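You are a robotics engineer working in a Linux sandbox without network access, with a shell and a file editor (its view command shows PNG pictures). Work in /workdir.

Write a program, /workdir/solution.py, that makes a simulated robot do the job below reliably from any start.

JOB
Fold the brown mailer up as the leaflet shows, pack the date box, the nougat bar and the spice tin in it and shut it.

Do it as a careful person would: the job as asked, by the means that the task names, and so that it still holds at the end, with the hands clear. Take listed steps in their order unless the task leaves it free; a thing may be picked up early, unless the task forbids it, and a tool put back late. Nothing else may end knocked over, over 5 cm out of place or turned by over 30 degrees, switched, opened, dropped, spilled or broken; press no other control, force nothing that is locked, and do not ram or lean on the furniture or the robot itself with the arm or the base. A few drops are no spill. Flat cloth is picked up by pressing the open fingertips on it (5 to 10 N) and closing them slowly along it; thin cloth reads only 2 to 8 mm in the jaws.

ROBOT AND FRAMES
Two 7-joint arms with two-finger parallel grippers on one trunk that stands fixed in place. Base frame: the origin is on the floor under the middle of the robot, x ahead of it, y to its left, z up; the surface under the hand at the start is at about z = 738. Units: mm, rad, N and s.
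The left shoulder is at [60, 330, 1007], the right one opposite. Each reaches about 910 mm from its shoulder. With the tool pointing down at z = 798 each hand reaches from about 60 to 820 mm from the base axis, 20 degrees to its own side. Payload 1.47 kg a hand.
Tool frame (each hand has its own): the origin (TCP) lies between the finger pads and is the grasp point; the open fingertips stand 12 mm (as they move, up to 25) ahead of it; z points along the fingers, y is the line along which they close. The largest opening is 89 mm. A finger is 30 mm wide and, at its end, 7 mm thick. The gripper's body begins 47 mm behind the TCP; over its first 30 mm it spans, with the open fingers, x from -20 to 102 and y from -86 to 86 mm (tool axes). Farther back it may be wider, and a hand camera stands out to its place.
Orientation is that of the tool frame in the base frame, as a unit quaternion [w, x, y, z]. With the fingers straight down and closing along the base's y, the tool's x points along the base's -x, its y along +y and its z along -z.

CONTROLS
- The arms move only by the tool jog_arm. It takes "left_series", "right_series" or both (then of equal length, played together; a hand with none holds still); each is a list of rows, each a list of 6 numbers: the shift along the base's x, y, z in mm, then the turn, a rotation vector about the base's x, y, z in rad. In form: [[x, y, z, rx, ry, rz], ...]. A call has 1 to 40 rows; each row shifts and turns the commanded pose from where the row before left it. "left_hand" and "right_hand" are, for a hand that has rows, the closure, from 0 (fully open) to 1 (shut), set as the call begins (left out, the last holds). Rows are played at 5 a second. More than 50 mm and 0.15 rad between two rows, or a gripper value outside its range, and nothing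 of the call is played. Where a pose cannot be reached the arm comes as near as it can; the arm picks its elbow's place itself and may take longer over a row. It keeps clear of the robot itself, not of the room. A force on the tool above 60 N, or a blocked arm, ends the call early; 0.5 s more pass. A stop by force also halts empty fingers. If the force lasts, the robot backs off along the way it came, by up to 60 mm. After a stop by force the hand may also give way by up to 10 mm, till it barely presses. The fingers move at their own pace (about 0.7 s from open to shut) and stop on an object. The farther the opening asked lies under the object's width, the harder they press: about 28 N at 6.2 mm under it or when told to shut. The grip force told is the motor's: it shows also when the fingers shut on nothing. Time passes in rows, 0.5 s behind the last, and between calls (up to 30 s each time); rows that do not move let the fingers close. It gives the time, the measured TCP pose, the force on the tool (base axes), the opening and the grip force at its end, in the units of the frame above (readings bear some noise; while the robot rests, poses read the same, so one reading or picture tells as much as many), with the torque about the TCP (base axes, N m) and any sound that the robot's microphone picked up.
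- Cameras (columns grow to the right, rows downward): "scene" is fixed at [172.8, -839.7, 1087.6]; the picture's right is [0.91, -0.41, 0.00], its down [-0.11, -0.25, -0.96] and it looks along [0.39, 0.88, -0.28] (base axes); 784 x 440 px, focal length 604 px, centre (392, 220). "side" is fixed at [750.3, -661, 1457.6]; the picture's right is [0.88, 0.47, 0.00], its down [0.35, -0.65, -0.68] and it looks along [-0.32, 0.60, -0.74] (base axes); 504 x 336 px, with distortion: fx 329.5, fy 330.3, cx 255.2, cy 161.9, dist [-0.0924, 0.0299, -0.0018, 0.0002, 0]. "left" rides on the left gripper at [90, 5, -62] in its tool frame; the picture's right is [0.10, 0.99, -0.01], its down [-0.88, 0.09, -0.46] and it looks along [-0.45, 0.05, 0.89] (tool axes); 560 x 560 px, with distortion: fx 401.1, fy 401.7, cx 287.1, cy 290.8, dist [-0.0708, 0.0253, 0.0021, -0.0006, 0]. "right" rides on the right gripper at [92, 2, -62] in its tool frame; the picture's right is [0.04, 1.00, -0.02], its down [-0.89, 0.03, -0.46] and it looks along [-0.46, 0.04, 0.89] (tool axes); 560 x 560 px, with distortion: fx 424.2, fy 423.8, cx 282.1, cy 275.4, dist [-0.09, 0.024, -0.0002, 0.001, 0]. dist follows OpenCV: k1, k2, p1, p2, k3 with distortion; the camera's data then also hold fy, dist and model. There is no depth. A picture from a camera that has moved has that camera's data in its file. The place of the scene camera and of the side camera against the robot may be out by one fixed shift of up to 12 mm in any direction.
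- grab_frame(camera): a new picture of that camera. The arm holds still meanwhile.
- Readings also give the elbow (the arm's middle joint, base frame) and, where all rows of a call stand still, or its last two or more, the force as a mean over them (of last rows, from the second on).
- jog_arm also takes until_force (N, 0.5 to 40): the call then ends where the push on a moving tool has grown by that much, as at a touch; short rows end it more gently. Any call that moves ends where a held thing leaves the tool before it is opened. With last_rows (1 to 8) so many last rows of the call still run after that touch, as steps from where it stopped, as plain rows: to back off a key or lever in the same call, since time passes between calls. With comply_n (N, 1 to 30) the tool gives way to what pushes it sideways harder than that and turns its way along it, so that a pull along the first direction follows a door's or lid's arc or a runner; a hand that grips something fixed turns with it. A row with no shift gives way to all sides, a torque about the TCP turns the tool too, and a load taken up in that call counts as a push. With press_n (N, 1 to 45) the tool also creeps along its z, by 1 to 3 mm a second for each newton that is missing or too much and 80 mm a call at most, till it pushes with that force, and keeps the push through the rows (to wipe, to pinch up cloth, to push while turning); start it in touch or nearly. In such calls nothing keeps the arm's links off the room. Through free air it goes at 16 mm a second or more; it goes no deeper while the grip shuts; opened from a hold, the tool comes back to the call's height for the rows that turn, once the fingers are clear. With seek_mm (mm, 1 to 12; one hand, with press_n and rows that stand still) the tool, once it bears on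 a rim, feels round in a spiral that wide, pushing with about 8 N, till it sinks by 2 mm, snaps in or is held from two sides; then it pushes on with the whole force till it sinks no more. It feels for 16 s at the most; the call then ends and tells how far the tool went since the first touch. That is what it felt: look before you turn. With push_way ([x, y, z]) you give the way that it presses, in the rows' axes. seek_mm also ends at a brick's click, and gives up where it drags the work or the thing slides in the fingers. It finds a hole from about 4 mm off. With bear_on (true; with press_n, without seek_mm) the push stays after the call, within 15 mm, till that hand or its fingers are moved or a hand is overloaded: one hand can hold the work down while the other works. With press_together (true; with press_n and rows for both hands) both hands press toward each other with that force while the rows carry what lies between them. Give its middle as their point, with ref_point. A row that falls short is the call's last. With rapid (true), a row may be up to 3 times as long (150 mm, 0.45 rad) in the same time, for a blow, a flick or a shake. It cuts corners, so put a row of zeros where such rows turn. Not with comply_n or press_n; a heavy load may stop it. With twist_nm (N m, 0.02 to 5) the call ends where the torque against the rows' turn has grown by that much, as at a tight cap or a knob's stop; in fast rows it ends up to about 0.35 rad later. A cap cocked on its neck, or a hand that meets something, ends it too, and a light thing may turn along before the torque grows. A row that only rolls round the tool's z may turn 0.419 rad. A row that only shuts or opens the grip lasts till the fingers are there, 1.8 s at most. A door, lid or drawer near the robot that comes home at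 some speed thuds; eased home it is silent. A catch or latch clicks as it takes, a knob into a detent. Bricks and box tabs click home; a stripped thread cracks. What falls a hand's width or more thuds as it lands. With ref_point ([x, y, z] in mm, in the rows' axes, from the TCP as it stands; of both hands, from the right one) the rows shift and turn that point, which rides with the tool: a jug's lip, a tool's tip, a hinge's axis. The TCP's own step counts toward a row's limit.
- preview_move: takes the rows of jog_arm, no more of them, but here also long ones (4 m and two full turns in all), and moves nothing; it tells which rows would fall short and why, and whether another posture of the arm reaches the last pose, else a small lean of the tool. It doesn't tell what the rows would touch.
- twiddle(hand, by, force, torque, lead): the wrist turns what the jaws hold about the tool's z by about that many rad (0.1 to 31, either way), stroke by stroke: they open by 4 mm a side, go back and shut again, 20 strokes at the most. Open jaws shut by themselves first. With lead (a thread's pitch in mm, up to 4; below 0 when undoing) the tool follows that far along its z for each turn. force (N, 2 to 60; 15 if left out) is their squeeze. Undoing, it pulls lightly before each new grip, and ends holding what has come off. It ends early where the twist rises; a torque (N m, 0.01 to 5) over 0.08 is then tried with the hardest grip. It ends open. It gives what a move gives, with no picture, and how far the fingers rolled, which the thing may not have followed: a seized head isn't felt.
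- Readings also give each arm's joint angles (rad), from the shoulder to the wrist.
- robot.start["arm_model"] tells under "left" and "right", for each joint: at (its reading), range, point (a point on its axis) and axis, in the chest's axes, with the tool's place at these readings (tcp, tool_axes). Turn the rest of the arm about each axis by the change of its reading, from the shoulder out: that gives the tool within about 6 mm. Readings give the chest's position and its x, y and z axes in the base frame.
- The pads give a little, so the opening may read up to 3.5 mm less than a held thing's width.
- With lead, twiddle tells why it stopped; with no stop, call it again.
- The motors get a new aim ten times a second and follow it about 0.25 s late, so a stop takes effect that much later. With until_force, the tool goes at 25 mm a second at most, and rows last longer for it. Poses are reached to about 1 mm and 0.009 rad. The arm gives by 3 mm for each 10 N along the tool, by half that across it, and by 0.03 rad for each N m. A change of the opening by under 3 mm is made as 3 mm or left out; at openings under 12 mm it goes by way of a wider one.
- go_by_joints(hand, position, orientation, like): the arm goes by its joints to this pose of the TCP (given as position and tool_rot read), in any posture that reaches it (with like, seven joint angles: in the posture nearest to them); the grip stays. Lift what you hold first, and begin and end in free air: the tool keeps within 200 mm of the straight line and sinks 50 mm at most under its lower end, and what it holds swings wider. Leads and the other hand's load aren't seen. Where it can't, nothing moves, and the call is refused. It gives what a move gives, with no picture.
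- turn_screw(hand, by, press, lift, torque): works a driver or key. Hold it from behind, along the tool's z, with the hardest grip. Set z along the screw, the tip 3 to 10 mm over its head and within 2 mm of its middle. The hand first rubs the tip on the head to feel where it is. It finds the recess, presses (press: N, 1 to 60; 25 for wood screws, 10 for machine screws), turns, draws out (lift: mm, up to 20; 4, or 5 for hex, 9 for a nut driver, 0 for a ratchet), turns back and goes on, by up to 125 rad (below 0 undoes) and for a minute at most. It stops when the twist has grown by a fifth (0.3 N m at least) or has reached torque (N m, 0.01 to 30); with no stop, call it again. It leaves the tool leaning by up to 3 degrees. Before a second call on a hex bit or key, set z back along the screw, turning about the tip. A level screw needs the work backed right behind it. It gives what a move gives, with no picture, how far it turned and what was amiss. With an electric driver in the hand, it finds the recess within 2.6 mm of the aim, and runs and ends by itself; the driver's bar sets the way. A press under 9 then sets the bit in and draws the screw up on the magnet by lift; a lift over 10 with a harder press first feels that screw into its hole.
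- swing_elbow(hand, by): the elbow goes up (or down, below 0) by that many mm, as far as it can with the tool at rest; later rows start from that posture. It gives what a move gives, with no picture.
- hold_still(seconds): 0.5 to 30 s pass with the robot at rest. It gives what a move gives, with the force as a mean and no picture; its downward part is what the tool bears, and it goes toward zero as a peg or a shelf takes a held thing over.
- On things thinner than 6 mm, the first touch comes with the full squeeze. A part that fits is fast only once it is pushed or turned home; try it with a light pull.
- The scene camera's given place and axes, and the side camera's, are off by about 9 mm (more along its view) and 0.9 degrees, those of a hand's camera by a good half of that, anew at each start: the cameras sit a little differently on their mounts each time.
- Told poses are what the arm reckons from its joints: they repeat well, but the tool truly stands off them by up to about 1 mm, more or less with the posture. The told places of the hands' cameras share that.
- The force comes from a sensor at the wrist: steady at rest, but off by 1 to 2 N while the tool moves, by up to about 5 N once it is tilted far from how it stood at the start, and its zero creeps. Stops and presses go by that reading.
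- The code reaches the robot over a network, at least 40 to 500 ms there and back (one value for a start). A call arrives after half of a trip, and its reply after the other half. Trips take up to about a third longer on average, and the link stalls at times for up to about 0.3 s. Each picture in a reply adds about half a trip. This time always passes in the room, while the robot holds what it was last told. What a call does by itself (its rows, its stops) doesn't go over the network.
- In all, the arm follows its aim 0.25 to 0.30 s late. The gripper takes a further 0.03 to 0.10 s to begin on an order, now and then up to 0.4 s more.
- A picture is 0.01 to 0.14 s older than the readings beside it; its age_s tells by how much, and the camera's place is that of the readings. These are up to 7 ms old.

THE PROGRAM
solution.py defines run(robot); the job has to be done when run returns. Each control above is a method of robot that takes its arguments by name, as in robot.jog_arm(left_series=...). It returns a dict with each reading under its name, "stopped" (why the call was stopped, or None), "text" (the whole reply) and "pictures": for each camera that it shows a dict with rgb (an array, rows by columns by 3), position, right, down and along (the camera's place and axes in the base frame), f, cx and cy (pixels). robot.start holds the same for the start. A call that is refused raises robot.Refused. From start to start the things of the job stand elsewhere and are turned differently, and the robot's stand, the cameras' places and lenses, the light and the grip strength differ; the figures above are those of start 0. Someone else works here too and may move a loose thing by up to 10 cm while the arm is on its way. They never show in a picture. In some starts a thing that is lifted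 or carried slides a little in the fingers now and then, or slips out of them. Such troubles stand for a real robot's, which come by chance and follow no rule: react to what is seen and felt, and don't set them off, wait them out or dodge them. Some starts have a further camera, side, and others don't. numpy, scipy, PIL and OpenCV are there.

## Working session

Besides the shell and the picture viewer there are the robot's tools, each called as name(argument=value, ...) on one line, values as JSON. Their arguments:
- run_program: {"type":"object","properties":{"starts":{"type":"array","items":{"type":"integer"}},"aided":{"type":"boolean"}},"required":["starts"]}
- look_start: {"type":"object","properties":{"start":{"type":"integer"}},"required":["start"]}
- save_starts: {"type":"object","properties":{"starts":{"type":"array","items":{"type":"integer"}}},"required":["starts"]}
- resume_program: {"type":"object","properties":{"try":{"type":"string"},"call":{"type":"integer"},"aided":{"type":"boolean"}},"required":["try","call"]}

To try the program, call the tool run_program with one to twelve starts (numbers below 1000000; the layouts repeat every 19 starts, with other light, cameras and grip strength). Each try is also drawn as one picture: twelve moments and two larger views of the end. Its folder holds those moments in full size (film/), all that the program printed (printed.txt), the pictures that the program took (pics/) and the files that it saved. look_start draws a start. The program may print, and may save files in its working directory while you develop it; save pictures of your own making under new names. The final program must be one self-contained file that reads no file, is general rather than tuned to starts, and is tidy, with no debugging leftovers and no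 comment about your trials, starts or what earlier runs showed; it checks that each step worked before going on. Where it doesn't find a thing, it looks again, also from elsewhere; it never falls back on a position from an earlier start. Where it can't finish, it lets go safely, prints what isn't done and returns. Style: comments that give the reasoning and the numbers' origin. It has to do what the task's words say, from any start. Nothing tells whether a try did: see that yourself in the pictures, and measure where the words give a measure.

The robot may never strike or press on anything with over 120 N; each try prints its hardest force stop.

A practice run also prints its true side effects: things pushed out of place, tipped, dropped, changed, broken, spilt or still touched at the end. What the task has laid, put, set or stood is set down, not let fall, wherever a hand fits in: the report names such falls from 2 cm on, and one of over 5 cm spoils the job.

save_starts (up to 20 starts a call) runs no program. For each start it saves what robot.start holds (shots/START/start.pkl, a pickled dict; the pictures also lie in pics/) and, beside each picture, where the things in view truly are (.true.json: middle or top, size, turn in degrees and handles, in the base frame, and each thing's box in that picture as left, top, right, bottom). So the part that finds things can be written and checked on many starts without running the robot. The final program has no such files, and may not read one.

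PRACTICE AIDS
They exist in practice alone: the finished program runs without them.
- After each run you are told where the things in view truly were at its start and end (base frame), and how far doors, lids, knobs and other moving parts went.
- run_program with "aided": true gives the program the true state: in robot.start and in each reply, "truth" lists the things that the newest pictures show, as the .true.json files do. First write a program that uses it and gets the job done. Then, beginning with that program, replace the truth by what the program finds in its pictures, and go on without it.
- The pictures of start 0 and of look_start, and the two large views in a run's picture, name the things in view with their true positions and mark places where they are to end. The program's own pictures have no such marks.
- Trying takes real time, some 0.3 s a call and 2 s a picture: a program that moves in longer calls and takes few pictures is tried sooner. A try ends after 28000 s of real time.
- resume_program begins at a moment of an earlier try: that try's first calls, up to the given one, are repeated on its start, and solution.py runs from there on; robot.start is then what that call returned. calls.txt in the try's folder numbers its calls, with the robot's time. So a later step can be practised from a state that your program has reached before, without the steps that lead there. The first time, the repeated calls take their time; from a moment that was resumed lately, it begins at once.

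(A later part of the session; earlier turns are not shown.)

```bash
cd /workdir; cat src/d_bench.py src/e_goods.py
```

```text
# ---------------------------------------------------------------------------------------------
# The work place

# Both hands reach all round the mailer when its bottom lies here with the lid toward the robot.
SPOT = np.array([510.0, 0.0, 0.0])
SPOT_YAW = 90.0

# Places and turns, in the mailer's frame, from which a hand looks at it.
ABOVE = (40, 0, 245, 0)
BESIDE = (150, 0, 245, 90)
AFAR = (210, 0, 245, 90)


class Bench:
    """What is known of the mailer and the goods, and moves in the mailer's frame."""

    def __init__(self, robot):
        self.robot = robot
        self.hands = Hands(robot)
        self.mailer = Mailer(SPOT + (0, 0, 738), SPOT_YAW)   # only the middle of the first search
        self.mounts = {hand: np.zeros(6) for hand in HANDS}
        self.goods = dict.fromkeys(GOODS)   # those still to be packed, and where they were seen
        self.packed = {}                    # y in the mailer's frame of those that are in it
        self.overview = []
        self.tries = 0                      # how often the present step has failed

    @property
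    def table(self):
        return self.mailer.origin[2]

    def at(self, hand, x, y, z, turn=0.0, lean=(0.0, 0.0), opening=0.0, point=(0.0, 0.0, 0.0)):
        """A pose in the mailer's frame, mirrored for the right hand, so that +x is always that
        hand's own side. At turn 0 its camera is toward the front, at 90 outward."""
        side, yaw = SIDE[hand], self.mailer.yaw
        return pose(*self.mailer.to_base((side * x, y, z)), yaw - 90 + side * turn,
                    (rotation((0, 0, yaw)) @ (side * lean[0], lean[1], 0))[:2], opening,
                    (point[0], side * point[1], point[2]))

    def where(self, hand):
        """The measured place of the fingers, mirrored like the poses of at."""
        return self.mailer.from_base(self.hands.measured(hand)[:3]) * (SIDE[hand], 1, 1)

    def go(self, hand, path, opening=None, **options):
        openings = None if opening is None else {hand: opening}
        return self.hands.move({hand: path}, openings, **options)

    def resting(self, hand):
        middle = np.clip(self.mailer.origin[1], -100, 100)
        return pose(SPOT[0] + 30, middle + SIDE[hand] * 230, self.table + 150)

    def rest(self, *hands):
        self.hands.move({hand: self.resting(hand) for hand in hands}, speed=200)

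    def picture(self, hand):
        return Picture(self.robot.grab_frame(camera=hand)["pictures"][hand], self.mounts[hand])

    def view(self, poses):
        """Pictures from these poses. Two still rows let the lagging arms come to rest."""
        self.hands.move({hand: [p] * 3 for hand, p in poses.items()}, dict.fromkeys(poses, FULL),
                        speed=220)
        return [self.picture(hand) for hand in poses]

    def look(self, hand, crease=None, view=BESIDE):
        """Find the mailer anew, if need be from further places. Gives that crease's angle."""
        for shift in ((0, 0, 0, 0), (10, -40, 40, 0), (40, 30, 70, 0)):
            pictures = self.view({hand: self.at(hand, *np.add(view, shift))})
            guesses = [deepcopy(self.mailer) for _ in range(2)]
            search_mailer(guesses[1], pictures, (120, 120), 40)   # in case it was moved
            shares = []
            for guess in guesses:
                if crease:
                    fit_mailer(guess, pictures)
                    scan_crease(guess, *pictures, crease)
                loose = [wall for wall in ("front", "back") if 5 < guess.folds[wall] < 89]
                shares.append(fit_mailer(guess, pictures, loose))
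            best = int(shares[1] > shares[0] + 0.1)
            if shares[best] > 0.3:
                self.mailer = guesses[best]
                return self.mailer.folds.get(crease)
        raise Setback("the mailer doesn't show as it should")

    def survey(self, blank=False):
        """Find the goods, and if asked the flat blank, from high above. Whatever doesn't show
        from the first places is looked for from further ones."""
        self.overview = []
        for places in (((520, 450), (520, 170)), ((350, 380), (640, 330))):
            for x, y in places:
                self.overview += self.view({hand: pose(x, side * y, self.table + 390, side * 90)
                                            for hand, side in SIDE.items()})
            missing = []
            if blank:
                self.mailer = Mailer(SPOT + (0, 0, self.table), SPOT_YAW)
                search_mailer(self.mailer, self.overview, (200, 340), 180)
                if fit_mailer(self.mailer, self.overview, tolerance=8) < 0.3:
                    missing.append("mailer")
            self.goods = {name: find_good(name, self.overview, self.table) for name in self.goods}
            missing += [name for name, good in self.goods.items() if good is None]
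            if not missing:
                return
        raise Setback(f"not found: {', '.join(missing)}")

    def bare(self, places):
        """Whether the bare table showed at these places in the last survey."""
        points = np.insert(places, 2, self.table, axis=-1)
        return np.any([picture.sample(picture.blue, points) > 0.5 for picture in self.overview], 0)

    def free(self, hand):
        """Open a hand and draw it off: upward, or backward if it lies nearly level."""
        self.hands.ease_off(hand, self.hands.opening(hand) + 18)
        back = -tool_frame(self.hands.aim[hand])[1][:, 2]
        self.hands.lift(hand, 90, back if back[2] < 0.75 else (0, 0, 1))

    def let_go(self):
        """Free the hands that are down at the work, and take both aside. The one that presses
        harder goes last, so that the other can't lift the mailer."""
        paths = {}
        for hand in sorted(HANDS, key=lambda hand: self.hands.force(hand)[2]):
            rest = self.resting(hand)
            _, y, z = self.hands.measured(hand)[:3] - rest[:3]
            if z < (80 if SIDE[hand] * y < -30 else -10):
                with suppress(Setback):
                    self.free(hand)
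            p = self.hands.aim[hand]
            paths[hand] = [np.r_[p[0], rest[1], max(p[2], rest[2]), p[3:]], rest]
        with suppress(Setback):
            self.hands.move(paths, speed=200)


# ---------------------------------------------------------------------------------------------
# Handling the goods

GRIP_Z = 8.0     # fingertips above a good's foot: any deeper and they don't fit into the box
CARRY_Z = 95.0   # a good that is carried at this height clears the box's rim by 26 mm
REACH = 625.0    # the largest stretch that is asked of an arm


def outline(good, margin=0.0):
    """Points all round a good's footprint."""
    x, y = np.clip(np.multiply(cos_sin(np.arange(0, 360, 22.5)), np.sqrt(2)), -1, 1)
    local = np.c_[x * (good.length / 2 + margin), y * (good.width / 2 + margin)]
    return good.centre + local @ rotation((0, 0, good.yaw))[:2, :2].T


def choose_grip(bench, name):
    """The hand and the pose that take a good across its width. The hand leans along the good
    only as far as its reach demands, and keeps its camera over bare table where it can."""
    good = bench.goods[name]
    ways = np.arange(0, 360, 30) if name == "spice tin" else good.yaw + np.array([0, 180])
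    options = []
    for way in ways:
        along = np.array(cos_sin(way))
        crowded = 1 - bench.bare(good.centre + np.outer(range(70, 150, 10), along)).mean()
        # Beyond 20 degrees toward the camera, the camera would touch the table.
        for hand, lean in product(HANDS, range(-45, 21, 5)):
            middle = bearing(hand, good.centre)
            turn = nearest(way, middle)
            grip = pose(*good.centre, bench.table + GRIP_Z + abs(lean) / 8, turn, lean * along,
                        good.width)
            if (abs(turn - middle) <= 150 and SIDE[hand] * good.centre[1] > -100
                    and max(stretch(hand, grip), stretch(hand, raised(grip, 110))) <= REACH):
                options.append((3 * abs(lean) + 12 * crowded + abs(turn - middle) / 40
                                + stretch(hand, grip) / 50, hand, grip))
    if not options:
        raise Setback(f"the {name} is out of reach")
    return min(options, key=lambda option: option[0])[1:]


def holds(bench, hand):
    """The jaws are never told to shut fully on a good, so any force means that it is there."""
    return bench.hands.squeeze(hand) > 0.35


def close_gently(bench, hand, name):
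    """A carton can crack when the jaws are asked for a millimetre less than its width, so they
    creep up on it and stop some 0.4 mm past the first touch. They make no step under 3 mm, and
    therefore open again before each one."""
    opening = max(bench.goods[name].width, GOODS[name][1]) + 2.5
    least, touches = opening - 12, 0
    while touches < 4 + bench.tries or bench.hands.squeeze(hand) < 0.9:
        opening -= 0.08 if touches else 0.2
        if opening < least:
            raise Setback(f"the {name} isn't between the fingers")
        bench.hands.grip(hand, opening + 3.2)
        bench.hands.grip(hand, opening)
        touches = touches + 1 if holds(bench, hand) else max(touches - 1, 0)


def take_hold(bench, name):
    """Grip a good. Gives the hand."""
    hand = None
    for _ in range(4):
        if hand:
            bench.go(hand, raised(bench.hands.aim[hand], 60))
        hand, grip = choose_grip(bench, name)
        # Someone may move it while the arm is on its way, so the last look is from just above.
        for height in (110, 40):
            before = bench.goods[name]
            good = find_good(name, bench.view({hand: raised(grip, height)}), bench.table)
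            if good is None:
                bench.survey()
                hand = None
                break
            bench.goods[name] = good
            shift = good.centre - before.centre
            turn = 0 if name == "spice tin" else nearest(good.yaw - before.yaw, 0, 180)
            if np.linalg.norm(shift) > 25 or abs(turn) > 12:
                break
            grip = grip + np.r_[shift, 0, turn, np.zeros(5)]
        else:
            break
    else:
        raise Setback(f"the {name} isn't where it was seen")
    if bench.go(hand, grip, good.width + 26, until_force=4) and bench.where(hand)[2] > 15:
        raise Setback(f"a finger met something above the {name}")
    if name == "spice tin":
        bench.hands.grip(hand, good.width - 6)
    else:
        close_gently(bench, hand, name)
    return hand


def carry(bench, hand, path, speed):
    bench.go(hand, path, speed=speed)
    if not holds(bench, hand):
        raise Setback("the good slipped out of the fingers")


def put_down(bench, hand, place, highest):
    """Lower the held good to the pose place until it bears, and let it go if that is no more
    than highest above place."""
    bench.go(hand, raised(place, -2), until_force=4)
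    if bench.hands.measured(hand)[2] > place[2] + highest:
        raise Setback("the good met something on its way down")
    bench.hands.grip(hand, bench.hands.opening(hand) + 9)


@contextmanager
def picked_up(bench, name):
    """Gives the hand that holds a good 30 mm above the table. After a setback, whatever may
    still be in that hand is set down where it came from."""
    hand = take_hold(bench, name)
    grip = bench.hands.aim[hand]
    try:
        carry(bench, hand, raised(grip, 30), 40)
        yield hand
    except Setback:
        here = bench.hands.aim[hand]
        if np.linalg.norm((here - grip)[:2]) > 10:
            bench.go(hand, [raised(p, bench.table + CARRY_Z - p[2]) for p in (here, grip)])
        put_down(bench, hand, grip, CARRY_Z)
        raise


# ---------------------------------------------------------------------------------------------
# Laying the work out

CELL = 5.0   # the table is mapped in cells this wide
CORNER = np.array([150.0, -750.0])
CELLS = CORNER + CELL * np.stack(np.meshgrid(np.arange(170), np.arange(300)), -1)
# Where the hands come low beside the mailer while they fold it at the spot.
ELBOW_ROOM = [(350, 215), (510, 285), (670, 215), (670, -215), (510, -285), (350, -215)]
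# Inner corners of the blank's outline: between the ears and the side flaps, and behind the wings.
NOOKS = np.array(rectangle(-140, 140, -58.5, 58.5) + [(WING_X, 217.5), (-WING_X, 217.5)])


def covered(polygons):
    """A map of the cells within these polygons."""
    cells = np.zeros(CELLS.shape[:2], np.uint8)
    for polygon in polygons:
        cv2.fillPoly(cells, [np.round((polygon - CORNER) / CELL).astype(np.int32)], 1)
    return cells > 0


def distance(cells, places):
    """How far each of the places is from the nearest marked cell."""
    index = np.moveaxis((places - CORNER) / CELL, -1, 0)[::-1]
    return map_coordinates(distance_transform_edt(~cells) * CELL, index, order=1)


def route(mailer):
    """The blank on its way to the spot. It is slid first and turned there, because there its
    circle is clear of the robot and of the leaflet."""
    start = mailer.to_base(PIVOT)
    end = Mailer(SPOT + (0, 0, start[2]), SPOT_YAW).to_base(PIVOT)
    stages = [(pivot, mailer.yaw)
              for pivot in np.linspace(start, end, int(np.linalg.norm(end - start) / 15) + 2)]
    stages += [(end, yaw)
               for yaw in np.linspace(mailer.yaw, SPOT_YAW, int(abs(SPOT_YAW - mailer.yaw) / 5) + 2)]
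    return [Mailer(pivot - rotation((0, 0, yaw)) @ PIVOT, yaw) for pivot, yaw in stages]


def swept(mailer):
    """The cells that the blank, or a finger in one of its nooks, passes on that way."""
    shapes = [panel.outline for panel in PANELS.values()]
    shapes += [nook + np.sign(nook) * np.array(rectangle(0, 44, 0, 44)) for nook in NOOKS]
    return covered(stage.to_base(np.insert(shape, 2, 0, axis=1))[:, :2]
                   for stage in route(mailer) for shape in shapes)


def free_place(bench, name, hand):
    """A place for a good on the bare table, out of the way and within that hand's easy reach."""
    good = bench.goods[name]
    table = binary_closing(bench.bare(CELLS) | covered([outline(good, 20)]), iterations=2)
    taken = (~table | swept(bench.mailer) | covered([ELBOW_ROOM])
             | covered(outline(other, 20) for other in bench.goods.values() if other is not good))
    places = CELLS[::2, ::2].reshape(-1, 2)
    radius = np.linalg.norm(places - SHOULDER[hand][:2], axis=1)
    places = places[(radius > 300) & (radius < 660) & (SIDE[hand] * places[:, 1] > 230)]
    options = []
    for yaw in (0, 45, 90, 135):
        rim = outline(good._replace(centre=0, yaw=yaw))
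        room = distance(taken, places[:, None] + rim).min(1)
        worth = np.minimum(room, 30) - np.linalg.norm(places - good.centre, axis=1) / 50
        options.append((worth.max(), room[worth.argmax()], yaw, *places[worth.argmax()]))
    _, room, yaw, *centre = max(options)
    if room < 10:
        raise Setback(f"there is no free place for the {name}")
    return good._replace(centre=np.array(centre), yaw=yaw)


def set_aside(bench, name):
    free_place(bench, name, choose_grip(bench, name)[0])   # pick nothing up without a place for it
    with picked_up(bench, name) as hand:
        good = free_place(bench, name, hand)
        lifted = bench.hands.aim[hand]
        middle = bearing(hand, good.centre)
        turn = nearest(good.yaw, np.clip(lifted[3], middle - 55, middle + 55), 180)
        lean = rotation((0, 0, turn - lifted[3]))[:2, :2] @ lifted[4:6]
        over = np.r_[good.centre, lifted[2], turn, lean, lifted[6:]]
        carry(bench, hand, over, 120)
        put_down(bench, hand, raised(over, -30), 12)
    bench.goods[name] = good
    bench.go(hand, raised(over, 90))


def aside(bench, hand):
    """A pose from which a hand sees the middle of the table without being in the other's way."""
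    return pose(500, SIDE[hand] * 260, bench.table + 330, SIDE[hand] * 90)


def in_nook(mailer, nook, turn=0, gap=0.0, z=0.0):
    """Shut fingertips in a nook of the blank, turned against it by some quarter turns."""
    half = np.roll([HALF_FINGER, PAD], turn // 90)
    return pose(*mailer.to_base(np.r_[nook + np.sign(nook) * (half + gap), z]), mailer.yaw + turn)


def next_stroke(mailer):
    """The two opposite nooks by which the hands take the blank farthest along its route, and
    that part of the route. The left hand stays left of the right one, so the arms never cross.
    The nooks behind the wings swing out over the table's edge, so they are the last resort."""
    whole, options = route(mailer), []
    for choice in (NOOKS[:4], NOOKS):
        for nooks in (pair for pair in product(choice, choice) if all(pair[0] * pair[1] < 0)):
            stages = []
            for stage in whole:
                left, right = (in_nook(stage, nook, gap=14) for nook in nooks)
                needed = max(stretch("left", left), stretch("right", right))
                if needed > REACH or left[1] - right[1] < 80:
                    break
                stages.append(stage)
            options.append((len(stages) - needed / 1000, dict(zip(HANDS, nooks)), stages))
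        _, nooks, stages = max(options, key=lambda option: option[0])
        if len(stages) > 2:
            return nooks, stages
    raise Setback("the blank is out of reach")


def quarter_turn(hand, nook, stages):
    """The turn of the fingers in a nook that keeps the wrist within its range, and the camera,
    which sticks out by 112 mm, farthest from the leaflet ahead and the robot behind."""
    def awkward(turn):
        poses = [in_nook(stage, nook, turn) for stage in stages]
        return (max(155, *(abs(p[3] - bearing(hand, p)) for p in poses)),
                max(150, *(abs(p[0] + 112 * cos_sin(p[3])[0] - 480) for p in poses)),
                abs(poses[0][3] - SIDE[hand] * 90))

    return min(range(-450, 271, 90), key=awkward)


def slide_blank(bench):
    """A fingertip in each of two opposite nooks cages the blank, so it follows the hands however
    well it slides on the table."""
    def fingers(hand, mailer, gap, z):
        return in_nook(mailer, nooks[hand], turns[hand], gap, z)

    nooks, stages = next_stroke(bench.mailer)
    turns = {hand: quarter_turn(hand, nooks[hand], stages) for hand in HANDS}
    pictures = bench.view({hand: fingers(hand, bench.mailer, 14, 130) for hand in HANDS})
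    if fit_mailer(bench.mailer, pictures, tolerance=8) < 0.4:
        return   # it was moved meanwhile, and the next survey tells where to
    bench.hands.move({hand: [fingers(hand, bench.mailer, 14, z) for z in (60, 30, 8)]
                      for hand in HANDS}, dict.fromkeys(HANDS, 0))
    # Where the nook lies beyond the table's edge, the finger meets nothing.
    level = dict.fromkeys(HANDS, 1.2)
    for hand in HANDS:
        if bench.go(hand, fingers(hand, bench.mailer, 14, -5), speed=15, until_force=3):
            level[hand] = bench.where(hand)[2] + 0.8
    if max(level.values()) < 8:
        bench.hands.move({hand: [fingers(hand, bench.mailer, gap, level[hand]) for gap in (14, 0)]
                          for hand in HANDS}, speed=30)
        bench.hands.move({hand: [fingers(hand, stage, 0, level[hand]) for stage in stages]
                          + [fingers(hand, stages[-1], gap, level[hand]) for gap in (0, 3, 6)]
                          for hand in HANDS}, speed=90)
    bench.hands.move({hand: raised(bench.hands.aim[hand], 100) for hand in HANDS})


def feel_height(bench):
    """Set the open fingers on the blank's middle, to learn how high the table is."""
    pivot = bench.mailer.to_base(PIVOT)
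    hand = "left" if pivot[1] > 0 else "right"
    on = pose(*pivot, SIDE[hand] * 90, opening=FULL)
    bench.hands.move({hand: raised(on, 150), OTHER[hand]: aside(bench, OTHER[hand])},
                     dict.fromkeys(HANDS, FULL), speed=220)
    bench.go(hand, raised(on, 35))
    if not bench.go(hand, raised(on, -25), until_force=4):
        raise Setback("the fingers didn't meet the blank")
    bench.mailer.origin[2] += bench.where(hand)[2] - CARD
    bench.hands.lift(hand, 120)


def calibrate(bench):
    """The cameras' told places are some 5 mm out, and the folds need about 2. The flat blank,
    seen from three sides and heights, is the target that shows how each camera really sits."""
    feel_height(bench)
    pictures = []
    middle = np.clip(bench.mailer.to_base(PIVOT)[1], -60, 60)
    for x, y, z, turn in ((450, 150, 300, -165), (570, 150, 260, -15), (490, 130, 190, 90)):
        pictures += bench.view({hand: pose(x, middle + side * y, bench.table + z, side * turn)
                                for hand, side in SIDE.items()})
    search_mailer(bench.mailer, pictures, (120, 120), 40)
    if fit_mailer(bench.mailer, pictures, mounts=list(bench.mounts.values())) < 0.4:
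        raise Setback("the blank's edges don't show well enough")


def find_things(bench):
    """Bring the arms into a known posture, find the things and measure the blank."""
    for hand in sorted(HANDS, key=lambda hand: SIDE[hand] * bench.hands.aim[hand][1]):
        # Elbow up and the wrist in the middle of its range.
        bench.hands.go_by_joints(hand, pose(520, SIDE[hand] * 330, bench.table + 340),
                                 [0, -0.05, 0, 1.75, 0, 1.45, 0])
    bench.survey(blank=True)
    calibrate(bench)


def lay_out(bench):
    """Set aside the goods that are in the way or hard to reach, and bring the blank to the spot."""
    for _ in range(8):
        bench.survey(blank=True)
        placed = (np.linalg.norm((bench.mailer.origin - SPOT)[:2]) < 14
                  and abs(bench.mailer.yaw - SPOT_YAW) < 7)
        needed = swept(bench.mailer) | covered([ELBOW_ROOM] * int(placed))
        in_the_way = [name for name, good in bench.goods.items()
                      if distance(needed, outline(good)).min() < (1 if placed else 12)
                      or placed and choose_grip(bench, name)[1][4:6].any()]
        for name in in_the_way:
            bench.hands.move({hand: aside(bench, hand) for hand in HANDS}, speed=220)
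            set_aside(bench, name)
        if not in_the_way:
            if placed:
                return
            slide_blank(bench)
    raise Setback("the blank doesn't come to lie free at the spot")
```

```bash
cd /workdir; cat src/f_fold.py
```

```text
# ---------------------------------------------------------------------------------------------
# Front wall, back wall and ears

# A motion that bends a crease, the angle that this leaves, and the least angle that will do.
Bend = namedtuple("Bend", "crease motion usual least")


def fold(bench, hand, hold, *bends):
    """While the other hand holds the mailer, make those of the bends that are still wanting."""
    bench.look(hand, view=AFAR)
    place = bench.mailer.origin.copy()
    hold(bench, OTHER[hand])
    for crease, motion, usual, least in bends:
        # A crease's angle shows best to a camera that looks along it.
        view = BESIDE if PANELS[crease].axis[0] else ABOVE
        angle = bench.look(hand, crease, view)
        if np.linalg.norm(bench.mailer.origin - place) > 15:
            raise Setback("the mailer has moved")
        if angle / least < 1:
            motion(bench, hand)
            bench.mailer.folds[crease] = usual
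            bench.rest(hand)
            if bench.look(hand, crease, view) / least < 1:
                raise Setback(f"the {crease} crease isn't bent far enough")
    bench.let_go()


def hold_down(bench, hand, x=185.0, y=0.0, turn=90.0, lean=22.0):
    """Pin the blank with the open fingertips. The hand leans outward to leave the middle free."""
    bench.go(hand, [bench.at(hand, x, y, z, turn, (lean, 0), FULL, (HALF_FINGER, 0, 0))
                    for z in (100, 30, 18, 7)], FULL)
    bench.hands.bear_down(hand, 33)


def level_beside(bench, hand, down):
    """Lower a hand to the pose down. Gives the height at which its fingertips are sure to meet
    the card's edge: just into the table, or lower where the card overhangs the table."""
    if bench.go(hand, down, speed=15, until_force=3):
        return bench.where(hand)[2] - 0.8
    return -6.0


def pry_front(bench, hand):
    """No finger fits under flat card. But a pad that is pushed hard against the card's edge takes
    the edge up with it by friction, and the crease keeps enough of that bend for a finger."""
    def finger(y, z):
        return bench.at(hand, -18, y, z, 90, point=(0, -PAD, 0))

    bench.go(hand, [finger(-125, z) for z in (120, 30, 8)], 0)
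    low = level_beside(bench, hand, finger(-124, -5))
    # Both arms together yield by about 1 mm for each newton, and the edge needs over 10 N.
    # The pushing arm also yields upward, by a quarter as much, and would ride over the edge.
    into = 14 + (0, 2, -2, 1)[bench.tries]
    arc = [finger(into - WALL_Y - WALL * c, low - c * into / 4 + 54 * s)
           for c, s in map(cos_sin, range(0, 61, 5))]
    bench.go(hand, [*np.linspace(finger(-119, low), arc[0], 5), *arc, arc[-1],
                    finger(-105, 42), finger(-122, 40), finger(-125, 90)])


def pry_lid(bench, hand):
    """The lid is taken at the tuck flap's side edge, where no crease can buckle under the push."""
    def finger(x, angle, low, radius=186):
        c, s = cos_sin(angle)
        return bench.at(hand, x, WALL_Y + radius * c, low + radius * s, 90,
                        point=(-HALF_FINGER, 0, 0))

    bench.go(hand, [bench.at(hand, 150, 60, 100, 90)] + [finger(84, 0, z, 184) for z in (60, 8)], 0)
    low = level_beside(bench, hand, finger(84, 0, -6, 184))
    # The holding hand yields by twisting, so that 13 mm into the edge are a push of only 7 N.
    into = 75 - 13 - 2 * bench.tries
    bench.go(hand, [finger(82, 0, low, 184), finger(into, 0, low)], speed=15)
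    bench.go(hand, [finger(into, angle, low) for angle in (*range(2, 54, 3), 53, 44, 34, 25)]
             + [finger(90, 22, low), finger(130, 30, low)])


def lift_front(bench):
    """The holding hand stands as near to the line of the push as there is room."""
    bench.rest(*HANDS)
    fold(bench, "right", partial(hold_down, x=64), Bend("front", pry_front, 29, 20))


def lift_lid(bench):
    """The holding hand stands close to the back crease, so that the push twists it least."""
    fold(bench, "right", partial(hold_down, x=-10, y=17, turn=0, lean=0),
         Bend("back", pry_lid, 12, 8))


def sweep_front(bench, hand):
    """The finger's smooth narrow side pushes; the camera is turned away from the leaflet."""
    def finger(y, z):
        return bench.at(hand, -30, y, z, -180, point=(HALF_FINGER, 0, 0))

    def behind(angle):
        c, s = cos_sin(angle)
        return finger(-WALL_Y - (WALL if angle < 90 else 42) * c - 1.5 * s, 1.5 + 42 * s - 1.5 * c)

    bench.go(hand, [finger(-122, 130), finger(-122, 40), finger(-122, 10)], 0)
    bench.go(hand, [behind(angle) for angle in np.linspace(20, 131, 15)])
    bench.hands.wait(15)
    bench.go(hand, [behind(angle) for angle in range(115, 54, -15)] + [finger(-110, 130)])


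def sweep_back(bench, hand):
    """The finger goes under the tuck flap's edge, raises the lid and slides down to the wall."""
    def finger(y, z, lean=0.0, depth=0.0):
        return bench.at(hand, -30, y, z, 0, (0, lean), point=(HALF_FINGER, 0, -depth))

    def behind(angle):
        c, s = cos_sin(angle)
        radius = np.interp(angle, [50, 70, 90, 120], [219, 200, 195, 48])
        return finger(WALL_Y + radius * c + 1.5 * s, 1.5 + radius * s - 1.5 * c,
                      np.interp(angle, [15, 35, 55, 105, 130], [28, 38, 55, 55, 45]),
                      np.interp(angle, [50, 70], [20, 0]))

    bench.go(hand, [bench.at(hand, 200, 60, 200), bench.at(hand, 170, 295, 130),
                    finger(300, 90, 20), finger(295, 36, 20, 20), finger(278, 36, 26, 20)], 0)
    bench.go(hand, [behind(angle) for angle in np.linspace(10, 130, 25)])
    bench.hands.wait(15)
    bench.go(hand, [behind(angle) for angle in range(125, 59, -5)]
             + [bench.at(hand, 190, 160, 170, 0, (0, 20)), bench.at(hand, 220, 0, 200)])


def fold_walls(bench):
    """Bent to 130 degrees and held, a wall stays at about 74. Any farther, and its flat ears
    would strike the side flaps."""
    fold(bench, "right", hold_down,
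         Bend("front", sweep_front, 74, 62), Bend("back", sweep_back, 74, 62))


def sweep_ear(bench, hand, end):
    """Swing the front (end -1) or back (1) ear in to 150 degrees, from where it returns to 90.
    Behind the back ear the hand leans outward and then forward, to pass the lid's wing."""
    def finger(x, inward, z, angle=0):
        lean = np.interp(angle, [25, 80], [47, 0]), np.interp(angle, [40, 120], [0, -10])
        return bench.at(hand, x, end * (WALL_Y - inward), z,
                        end * np.interp(angle, [30, 90, 130, 150], [0, 50, 50, 30]),
                        lean if end > 0 else (0, 0))

    def behind(angle, radius):
        c, s = cos_sin(angle)
        off = HALF_FINGER + CARD / 2
        return finger(EAR_X + radius * c + off * s, radius * s - off * c,
                      np.interp(angle, [120, 150], [21, 13]), angle)

    bench.go(hand, [finger(175, -56, 80), finger(165, -56, 21), finger(129, -56, 21)], 0)
    bench.go(hand, [behind(angle, np.interp(angle, [0, 90, 150], [43, 46, 40]))
                    for angle in range(-5, 156, 10)])
    bench.hands.wait(8)
    bench.go(hand, [behind(angle, 36) for angle in range(135, 59, -15)] + [finger(170, 0, 30)])


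def fold_ears(bench, hand):
    fold(bench, hand, hold_down,
         Bend(f"{hand} front ear", partial(sweep_ear, end=-1), 90, 55),
         Bend(f"{hand} back ear", partial(sweep_ear, end=1), 90, 55))


# ---------------------------------------------------------------------------------------------
# Side walls

# A side wall's top fits between the front and the back wall only while these stand at under 91
# degrees, and over their ears only from about 84 on. Pressing the mailer down adds a degree.
NEARLY_UPRIGHT = 86.0


def astride(bench, hand, x, z, opening, y=-4.0, lean=(0.0, 0.0)):
    """A pose with one finger inside a side wall and one outside."""
    return bench.at(hand, x, y, z, 0, lean, opening)


def take_as_folded(bench, hand, outer, top, inner):
    bench.mailer.folds.update({f"{hand} outer": outer, f"{hand} top": top, f"{hand} inner": inner})


def draw_ears(bench, hand, y, narrowest):
    """While the walls lean outward, their ears point upward. Two fingertips that close on the
    ears' sloping edges, and sink along with them, draw both walls upright."""
    def fingers(opening, above=0):
        return bench.at(hand, EAR_X, y, 40 + 0.32 * opening + above, 90, opening=opening)

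    bench.go(hand, [bench.at(hand, 170, -20, 130, 90), fingers(56, 42), fingers(56, 22)], 56)
    for opening in np.linspace(56, narrowest, 3):
        bench.go(hand, fingers(opening), opening, speed=30)
    bench.mailer.folds.update({name: 90 for name in PANELS if name.endswith("ear")})


def pinch(bench, hand, what):
    if bench.hands.grip(hand, 0) < CARD / 2:
        raise Setback(f"the fingers missed the {what}")


def pinch_ears(bench, hand, z=4.6):
    """The tips of both ears meet in the middle of the side, so one pinch keeps both walls up."""
    fingers = partial(astride, bench, hand, EAR_X, y=0, lean=(0, -4))
    bench.go(hand, [astride(bench, hand, 170, 130, 40, -15), fingers(110, 40, y=-8),
                    fingers(30, 40)], 40)
    bench.go(hand, [fingers(30, 16)] * 2 + [fingers(z, 16)], 16, speed=60)
    pinch(bench, hand, "ears")
    bench.mailer.folds.update(front=NEARLY_UPRIGHT, back=NEARLY_UPRIGHT)


def hold_upright(bench, hand):
    """The other hand draws the walls upright for this one to hold, and sees how they stand. Each
    mm that it is off the middle tilts them by 1.7 degrees, and each mm of its opening by 0.45."""
    other = OTHER[hand]
    y, narrowest = 0.0, 30.0
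    for attempt in range(4):
        if attempt:
            bench.free(hand)
            bench.mailer.folds.update(front=74, back=74)
        bench.look(other, "back")
        if bench.mailer.folds[f"{other} inner"]:
            # A side flap that has sprung out again covers the far ears. The near ones, pinched
            # 10 mm higher and pressed down, turn the walls by the 12 degrees that are missing.
            pinch_ears(bench, hand, 14.5)
            bench.go(hand, raised(bench.hands.aim[hand], -10), speed=20)
            bench.hands.bear_down(hand, 15)
            return
        draw_ears(bench, other, y, narrowest)
        pinch_ears(bench, hand)
        bench.hands.lift(other, 80)
        bench.look(other)
        front, back = (bench.mailer.folds[wall] - NEARLY_UPRIGHT for wall in ("front", "back"))
        if max(abs(front), abs(back)) < 2.5:
            return
        y = np.clip(y + (front - back) / 2 / 1.7, -3, 3)
        narrowest = np.clip(narrowest + (front + back) / 2 / 0.45, 16, 42)


def pinch_wall(bench, hand):
    bench.look(hand)
    bench.go(hand, [astride(bench, hand, x, z, 30, y) for x, y, z in
                    ((150, -25, 150), (EAR_X, -8, 90), (EAR_X, -4, 72), (EAR_X, -4, 9))], 30)
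    pinch(bench, hand, "side wall")


def flap_finger(bench, hand, x, z, lean, level=0.0):
    """Shut fingers against a side flap: the narrow side of the tips while they lie nearly level
    under it (level 1), the inner finger's back once it stands (level 0)."""
    return bench.at(hand, x, -8, z, -90 * level, (lean, 0),
                    point=(HALF_FINGER * level, PAD * (1 - level), 0))


def under_flap(bench, hand, angle):
    c, s = cos_sin(angle)
    return flap_finger(bench, hand, SIDE_X + 104 * c, 104 * s, np.interp(angle, [50, 90], [55, 30]),
                       np.interp(angle, [50, 90], [1, 0]))


def raise_outer_wall(bench, hand):
    """The other hand, which holds the far side, tips the mailer by 9 degrees. That lifts the
    flap's end by 45 mm, so that the fingers get under it."""
    holder = OTHER[hand]
    level = bench.hands.aim[holder]
    outward = (bench.at(holder, 1, 0, 0) - bench.at(holder, 0, 0, 0))[:2]
    bench.go(hand, [bench.at(hand, 230, -8, 140, 0, (20, 0)), flap_finger(bench, hand, 232, 60, 55, 1),
                    flap_finger(bench, hand, 228, 29, 55, 1)], 0)
    if bench.mailer.folds[f"{hand} outer"] < 22:
        bench.go(holder, level + np.r_[outward, 1, 0, 9 * outward, 0, 0, 0])
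    bench.go(hand, under_flap(bench, hand, 16))
    bench.hands.move({hand: under_flap(bench, hand, 30), holder: level})
    bench.hands.bear_down(holder, 15)
    bench.go(hand, [under_flap(bench, hand, angle) for angle in range(40, 91, 10)])


def roll_inner_wall(bench, hand):
    """Raise the side flap, roll it over the ears and push it down into the box, which takes about
    4 N. A flap that has sprung out again is curled already, and is gathered from outside."""
    def over(angle):
        c, s = cos_sin(angle)
        radius = np.interp(angle, [100, 170], [45, 38])
        return flap_finger(bench, hand, 88 + radius * c, RIM + radius * s,
                           np.interp(angle, [100, 160], [30, 0]))

    fingers = partial(astride, bench, hand)
    if bench.mailer.folds[f"{hand} inner"]:
        bench.look(hand)
        bench.go(hand, [fingers(x, z, FULL, -8, (lean, 0)) for x, z, lean in
                        ((150, 140, 35), (125, 58, 35), (70, 66, 35), (51, 58, 10))], FULL)
        for opening in (66, 44):
            bench.go(hand, fingers(95 - opening / 2, 56, opening, -8, (10, 0)), opening)
    else:
        bench.look(hand, f"{hand} outer")
        raise_outer_wall(bench, hand)
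        bench.go(hand, [over(angle) for angle in range(100, 176, 15)])
        bench.go(hand, fingers(84, 63, 60, -8), 60, speed=75)
        if bench.go(hand, fingers(83, 39, 60, -8), until_force=11):
            raise Setback("the inner wall is jammed")
    for inner, opening, z in ((50, 44, 36), (58, 36, 20), (61, 33, 8)):
        bench.go(hand, fingers(inner + opening / 2, z, opening), opening, speed=40)


def lock_inner_wall(bench, hand):
    """Pinch the inner wall against the ears. Then the hand tilts until its palm lies on the wall's
    top, and presses the tabs into their slots while the slack jaws keep the wall from springing
    out."""
    fingers = partial(astride, bench, hand, opening=13)
    tilted = partial(fingers, EAR_X + 0.5, lean=(0, -35))
    for _ in range(3):
        bench.go(hand, [fingers(x, 8) for x in (80, 83, 85, 86, EAR_X, EAR_X)], 0)
        if bench.hands.opening(hand) < 2.5 * CARD:
            raise Setback("the side flap didn't come up")
        # Three layers of card are 10 mm thick. While the tabs drag on the bottom the jaws stay
        # wider than that, and rocking the hand frees them.
        for _ in range(3):
            if bench.hands.opening(hand) >= 11:
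                bench.go(hand, [fingers(EAR_X, 9, lean=(6, 0))] * 2 + [fingers(EAR_X, 8)])
        bench.hands.grip(hand, 13)
        tilt = [fingers(EAR_X, 22), tilted(28, y=15), tilted(28, y=34)]
        bench.go(hand, tilt, speed=60)
        bench.go(hand, tilted(0, y=34), speed=10, until_force=25)
        bench.go(hand, tilt[::-1], speed=60)
        if bench.hands.clicks[hand] >= 2:
            take_as_folded(bench, hand, 90, 90, 90)
            bench.mailer.folds.update(front=89, back=89)
            return
        bench.go(hand, fingers(EAR_X, 8))
    take_as_folded(bench, hand, 50, 47, 64)   # as it springs out when the hand leaves it
    raise Setback("the side wall's tabs didn't click home")


def start_side_wall(bench, hand):
    """The leaflet has both outer walls up before an inner wall is rolled in."""
    hold_upright(bench, OTHER[hand])
    bench.look(hand, f"{hand} outer")
    raise_outer_wall(bench, hand)
    bench.go(hand, [under_flap(bench, hand, angle) for angle in range(80, 29, -10)]
             + [flap_finger(bench, hand, 230, 70, 55, 1), bench.resting(hand)])
    bench.free(OTHER[hand])
    bench.mailer.folds.update({f"{hand} outer": 29, "front": 74, "back": 74})
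    if bench.look(OTHER[hand], f"{hand} outer") < 15:
        raise Setback("the side flap didn't come up")


def fold_side_wall(bench, hand, hold):
    hold(bench, OTHER[hand])
    roll_inner_wall(bench, hand)
    lock_inner_wall(bench, hand)
    bench.let_go()


# ---------------------------------------------------------------------------------------------
# The lid's flaps

def hold_front(bench, hand):
    """Hold the box down by its front wall, where the hand is clear of the lid's flaps."""
    bench.go(hand, [bench.at(hand, 170, -70, 130, 60)]
             + [bench.at(hand, x, -WALL_Y, z, 90, (28, 0)) for x, z in ((55, 85), (46, 33))], 30)
    pinch(bench, hand, "front wall")
    bench.hands.bear_down(hand, 20)


def on_tuck(bench, hand, lid, tuck, away=0.0):
    """The pose that pinches the tuck flap from the side, with these angles of the two creases."""
    flap = rotation((lid + tuck, 0, 0))
    crease = np.array([0, WALL_Y, HINGE_Z]) + rotation((lid, 0, 0)) @ (0, 0, LID)
    turn, lean = turn_and_lean(flap @ tool_frame(pose(0, 0, 0, 180, (62, 0)))[1], 220)
    return bench.at(hand, *(crease + flap @ (42 + away, 0, 29 + away / 2)), turn - 270, lean)


def pinch_tuck(bench, hand):
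    fingers = partial(on_tuck, bench, hand, bench.mailer.folds["lid"], bench.mailer.folds["tuck"])
    bench.go(hand, [bench.at(hand, 210, 0, 200, -40, (30, 0)), fingers(85), fingers(55), fingers(0)],
             36)
    pinch(bench, hand, "tuck flap")


def bend_tuck(bench, hand):
    """Pinched and turned to 125 degrees, the tuck flap stays at about 73."""
    fingers = partial(on_tuck, bench, hand)
    pinch_tuck(bench, hand)
    bench.go(hand, [fingers(-tuck / 10, tuck)
                    for tuck in np.linspace(bench.mailer.folds["tuck"], 125, 11)])
    bench.hands.wait(8)
    bench.go(hand, [fingers(12 * part - 12, 125 - 50 * part) for part in np.linspace(0.2, 1, 5)])
    bench.hands.grip(hand, 20)
    bench.go(hand, fingers(0, 75, 100))


def bend_wing(bench, hand):
    """A level hand sweeps the wing forward and in. Then one finger reaches behind the lid and the
    jaws squeeze the wing against it to 150 degrees, from where it returns to 90."""
    def finger(out, forward, opening=0.0):
        return bench.at(hand, WING_X + out, WALL_Y - forward, 135, -90, (80, 0), opening,
                        (HALF_FINGER, -opening / 2, 0))

    def behind(angle, radius):
        # At first the wing's edge bears on the thick part of the finger, later on its tip.
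        c, s = cos_sin(angle)
        thick = np.interp(angle, [30, 50], [1, 0])
        return finger(radius * c + 1.5 * s - 8.5 * thick,
                      radius * s - 1.5 * c - np.interp(angle, [80, 100], [PAD, -PAD]) - PAD * thick
                      + np.interp(angle, [0, 20, 90], [0, 7, 0]))

    bench.go(hand, [bench.at(hand, 230, -50, 140, 0, (20, 0)), finger(110, 0), finger(70, -28),
                    finger(30, -28)], 0)
    bench.go(hand, [behind(angle, np.interp(angle, [30, 50, 80, 100], [40, 36, 40, 30]))
                    for angle in range(0, 136, 15)], speed=40)
    bench.go(hand, [behind(110, 32), finger(30, 36)], speed=60)
    bench.go(hand, [finger(30, 36, 56)] * 2, 56)
    bench.go(hand, [finger(10, 36, 56), finger(-12, 35, 56), finger(-30, 27, 56)], speed=40)
    gap = CARD + 30 * np.tan(np.radians(180 - 156))
    bench.go(hand, [finger(-30, 27, 36)] * 2, 36)
    bench.go(hand, [finger(-30, gap - CARD / 2, gap)] * 2, gap)
    bench.hands.wait(8)
    bench.go(hand, [finger(-30, 26, 36)] * 2, 36)
    bench.go(hand, [finger(-15, 30, 36), finger(10, 30, 36)], speed=50)
    bench.go(hand, finger(80, 30, 36))


def lean_lid(bench, hand):
    """The lid has to lean back by some 35 degrees for a hand with the date box to get past it."""
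    fingers = partial(on_tuck, bench, hand)
    pinch_tuck(bench, hand)
    bench.go(hand, [fingers(lid, 75) for lid in np.linspace(bench.mailer.folds["lid"], -70, 8)])
    bench.hands.wait(5)
    bench.go(hand, [fingers(-55, 75), fingers(-40, 75)])
    bench.hands.grip(hand, 20)
    bench.go(hand, fingers(-40, 75, 100))


def fold_left_flaps(bench):
    fold(bench, "left", hold_front,
         Bend("tuck", bend_tuck, 73, 58), Bend("left wing", bend_wing, 90, 65))


def fold_right_flaps(bench):
    fold(bench, "right", hold_front,
         Bend("right wing", bend_wing, 90, 65), Bend("lid", lean_lid, -39, -30))
```

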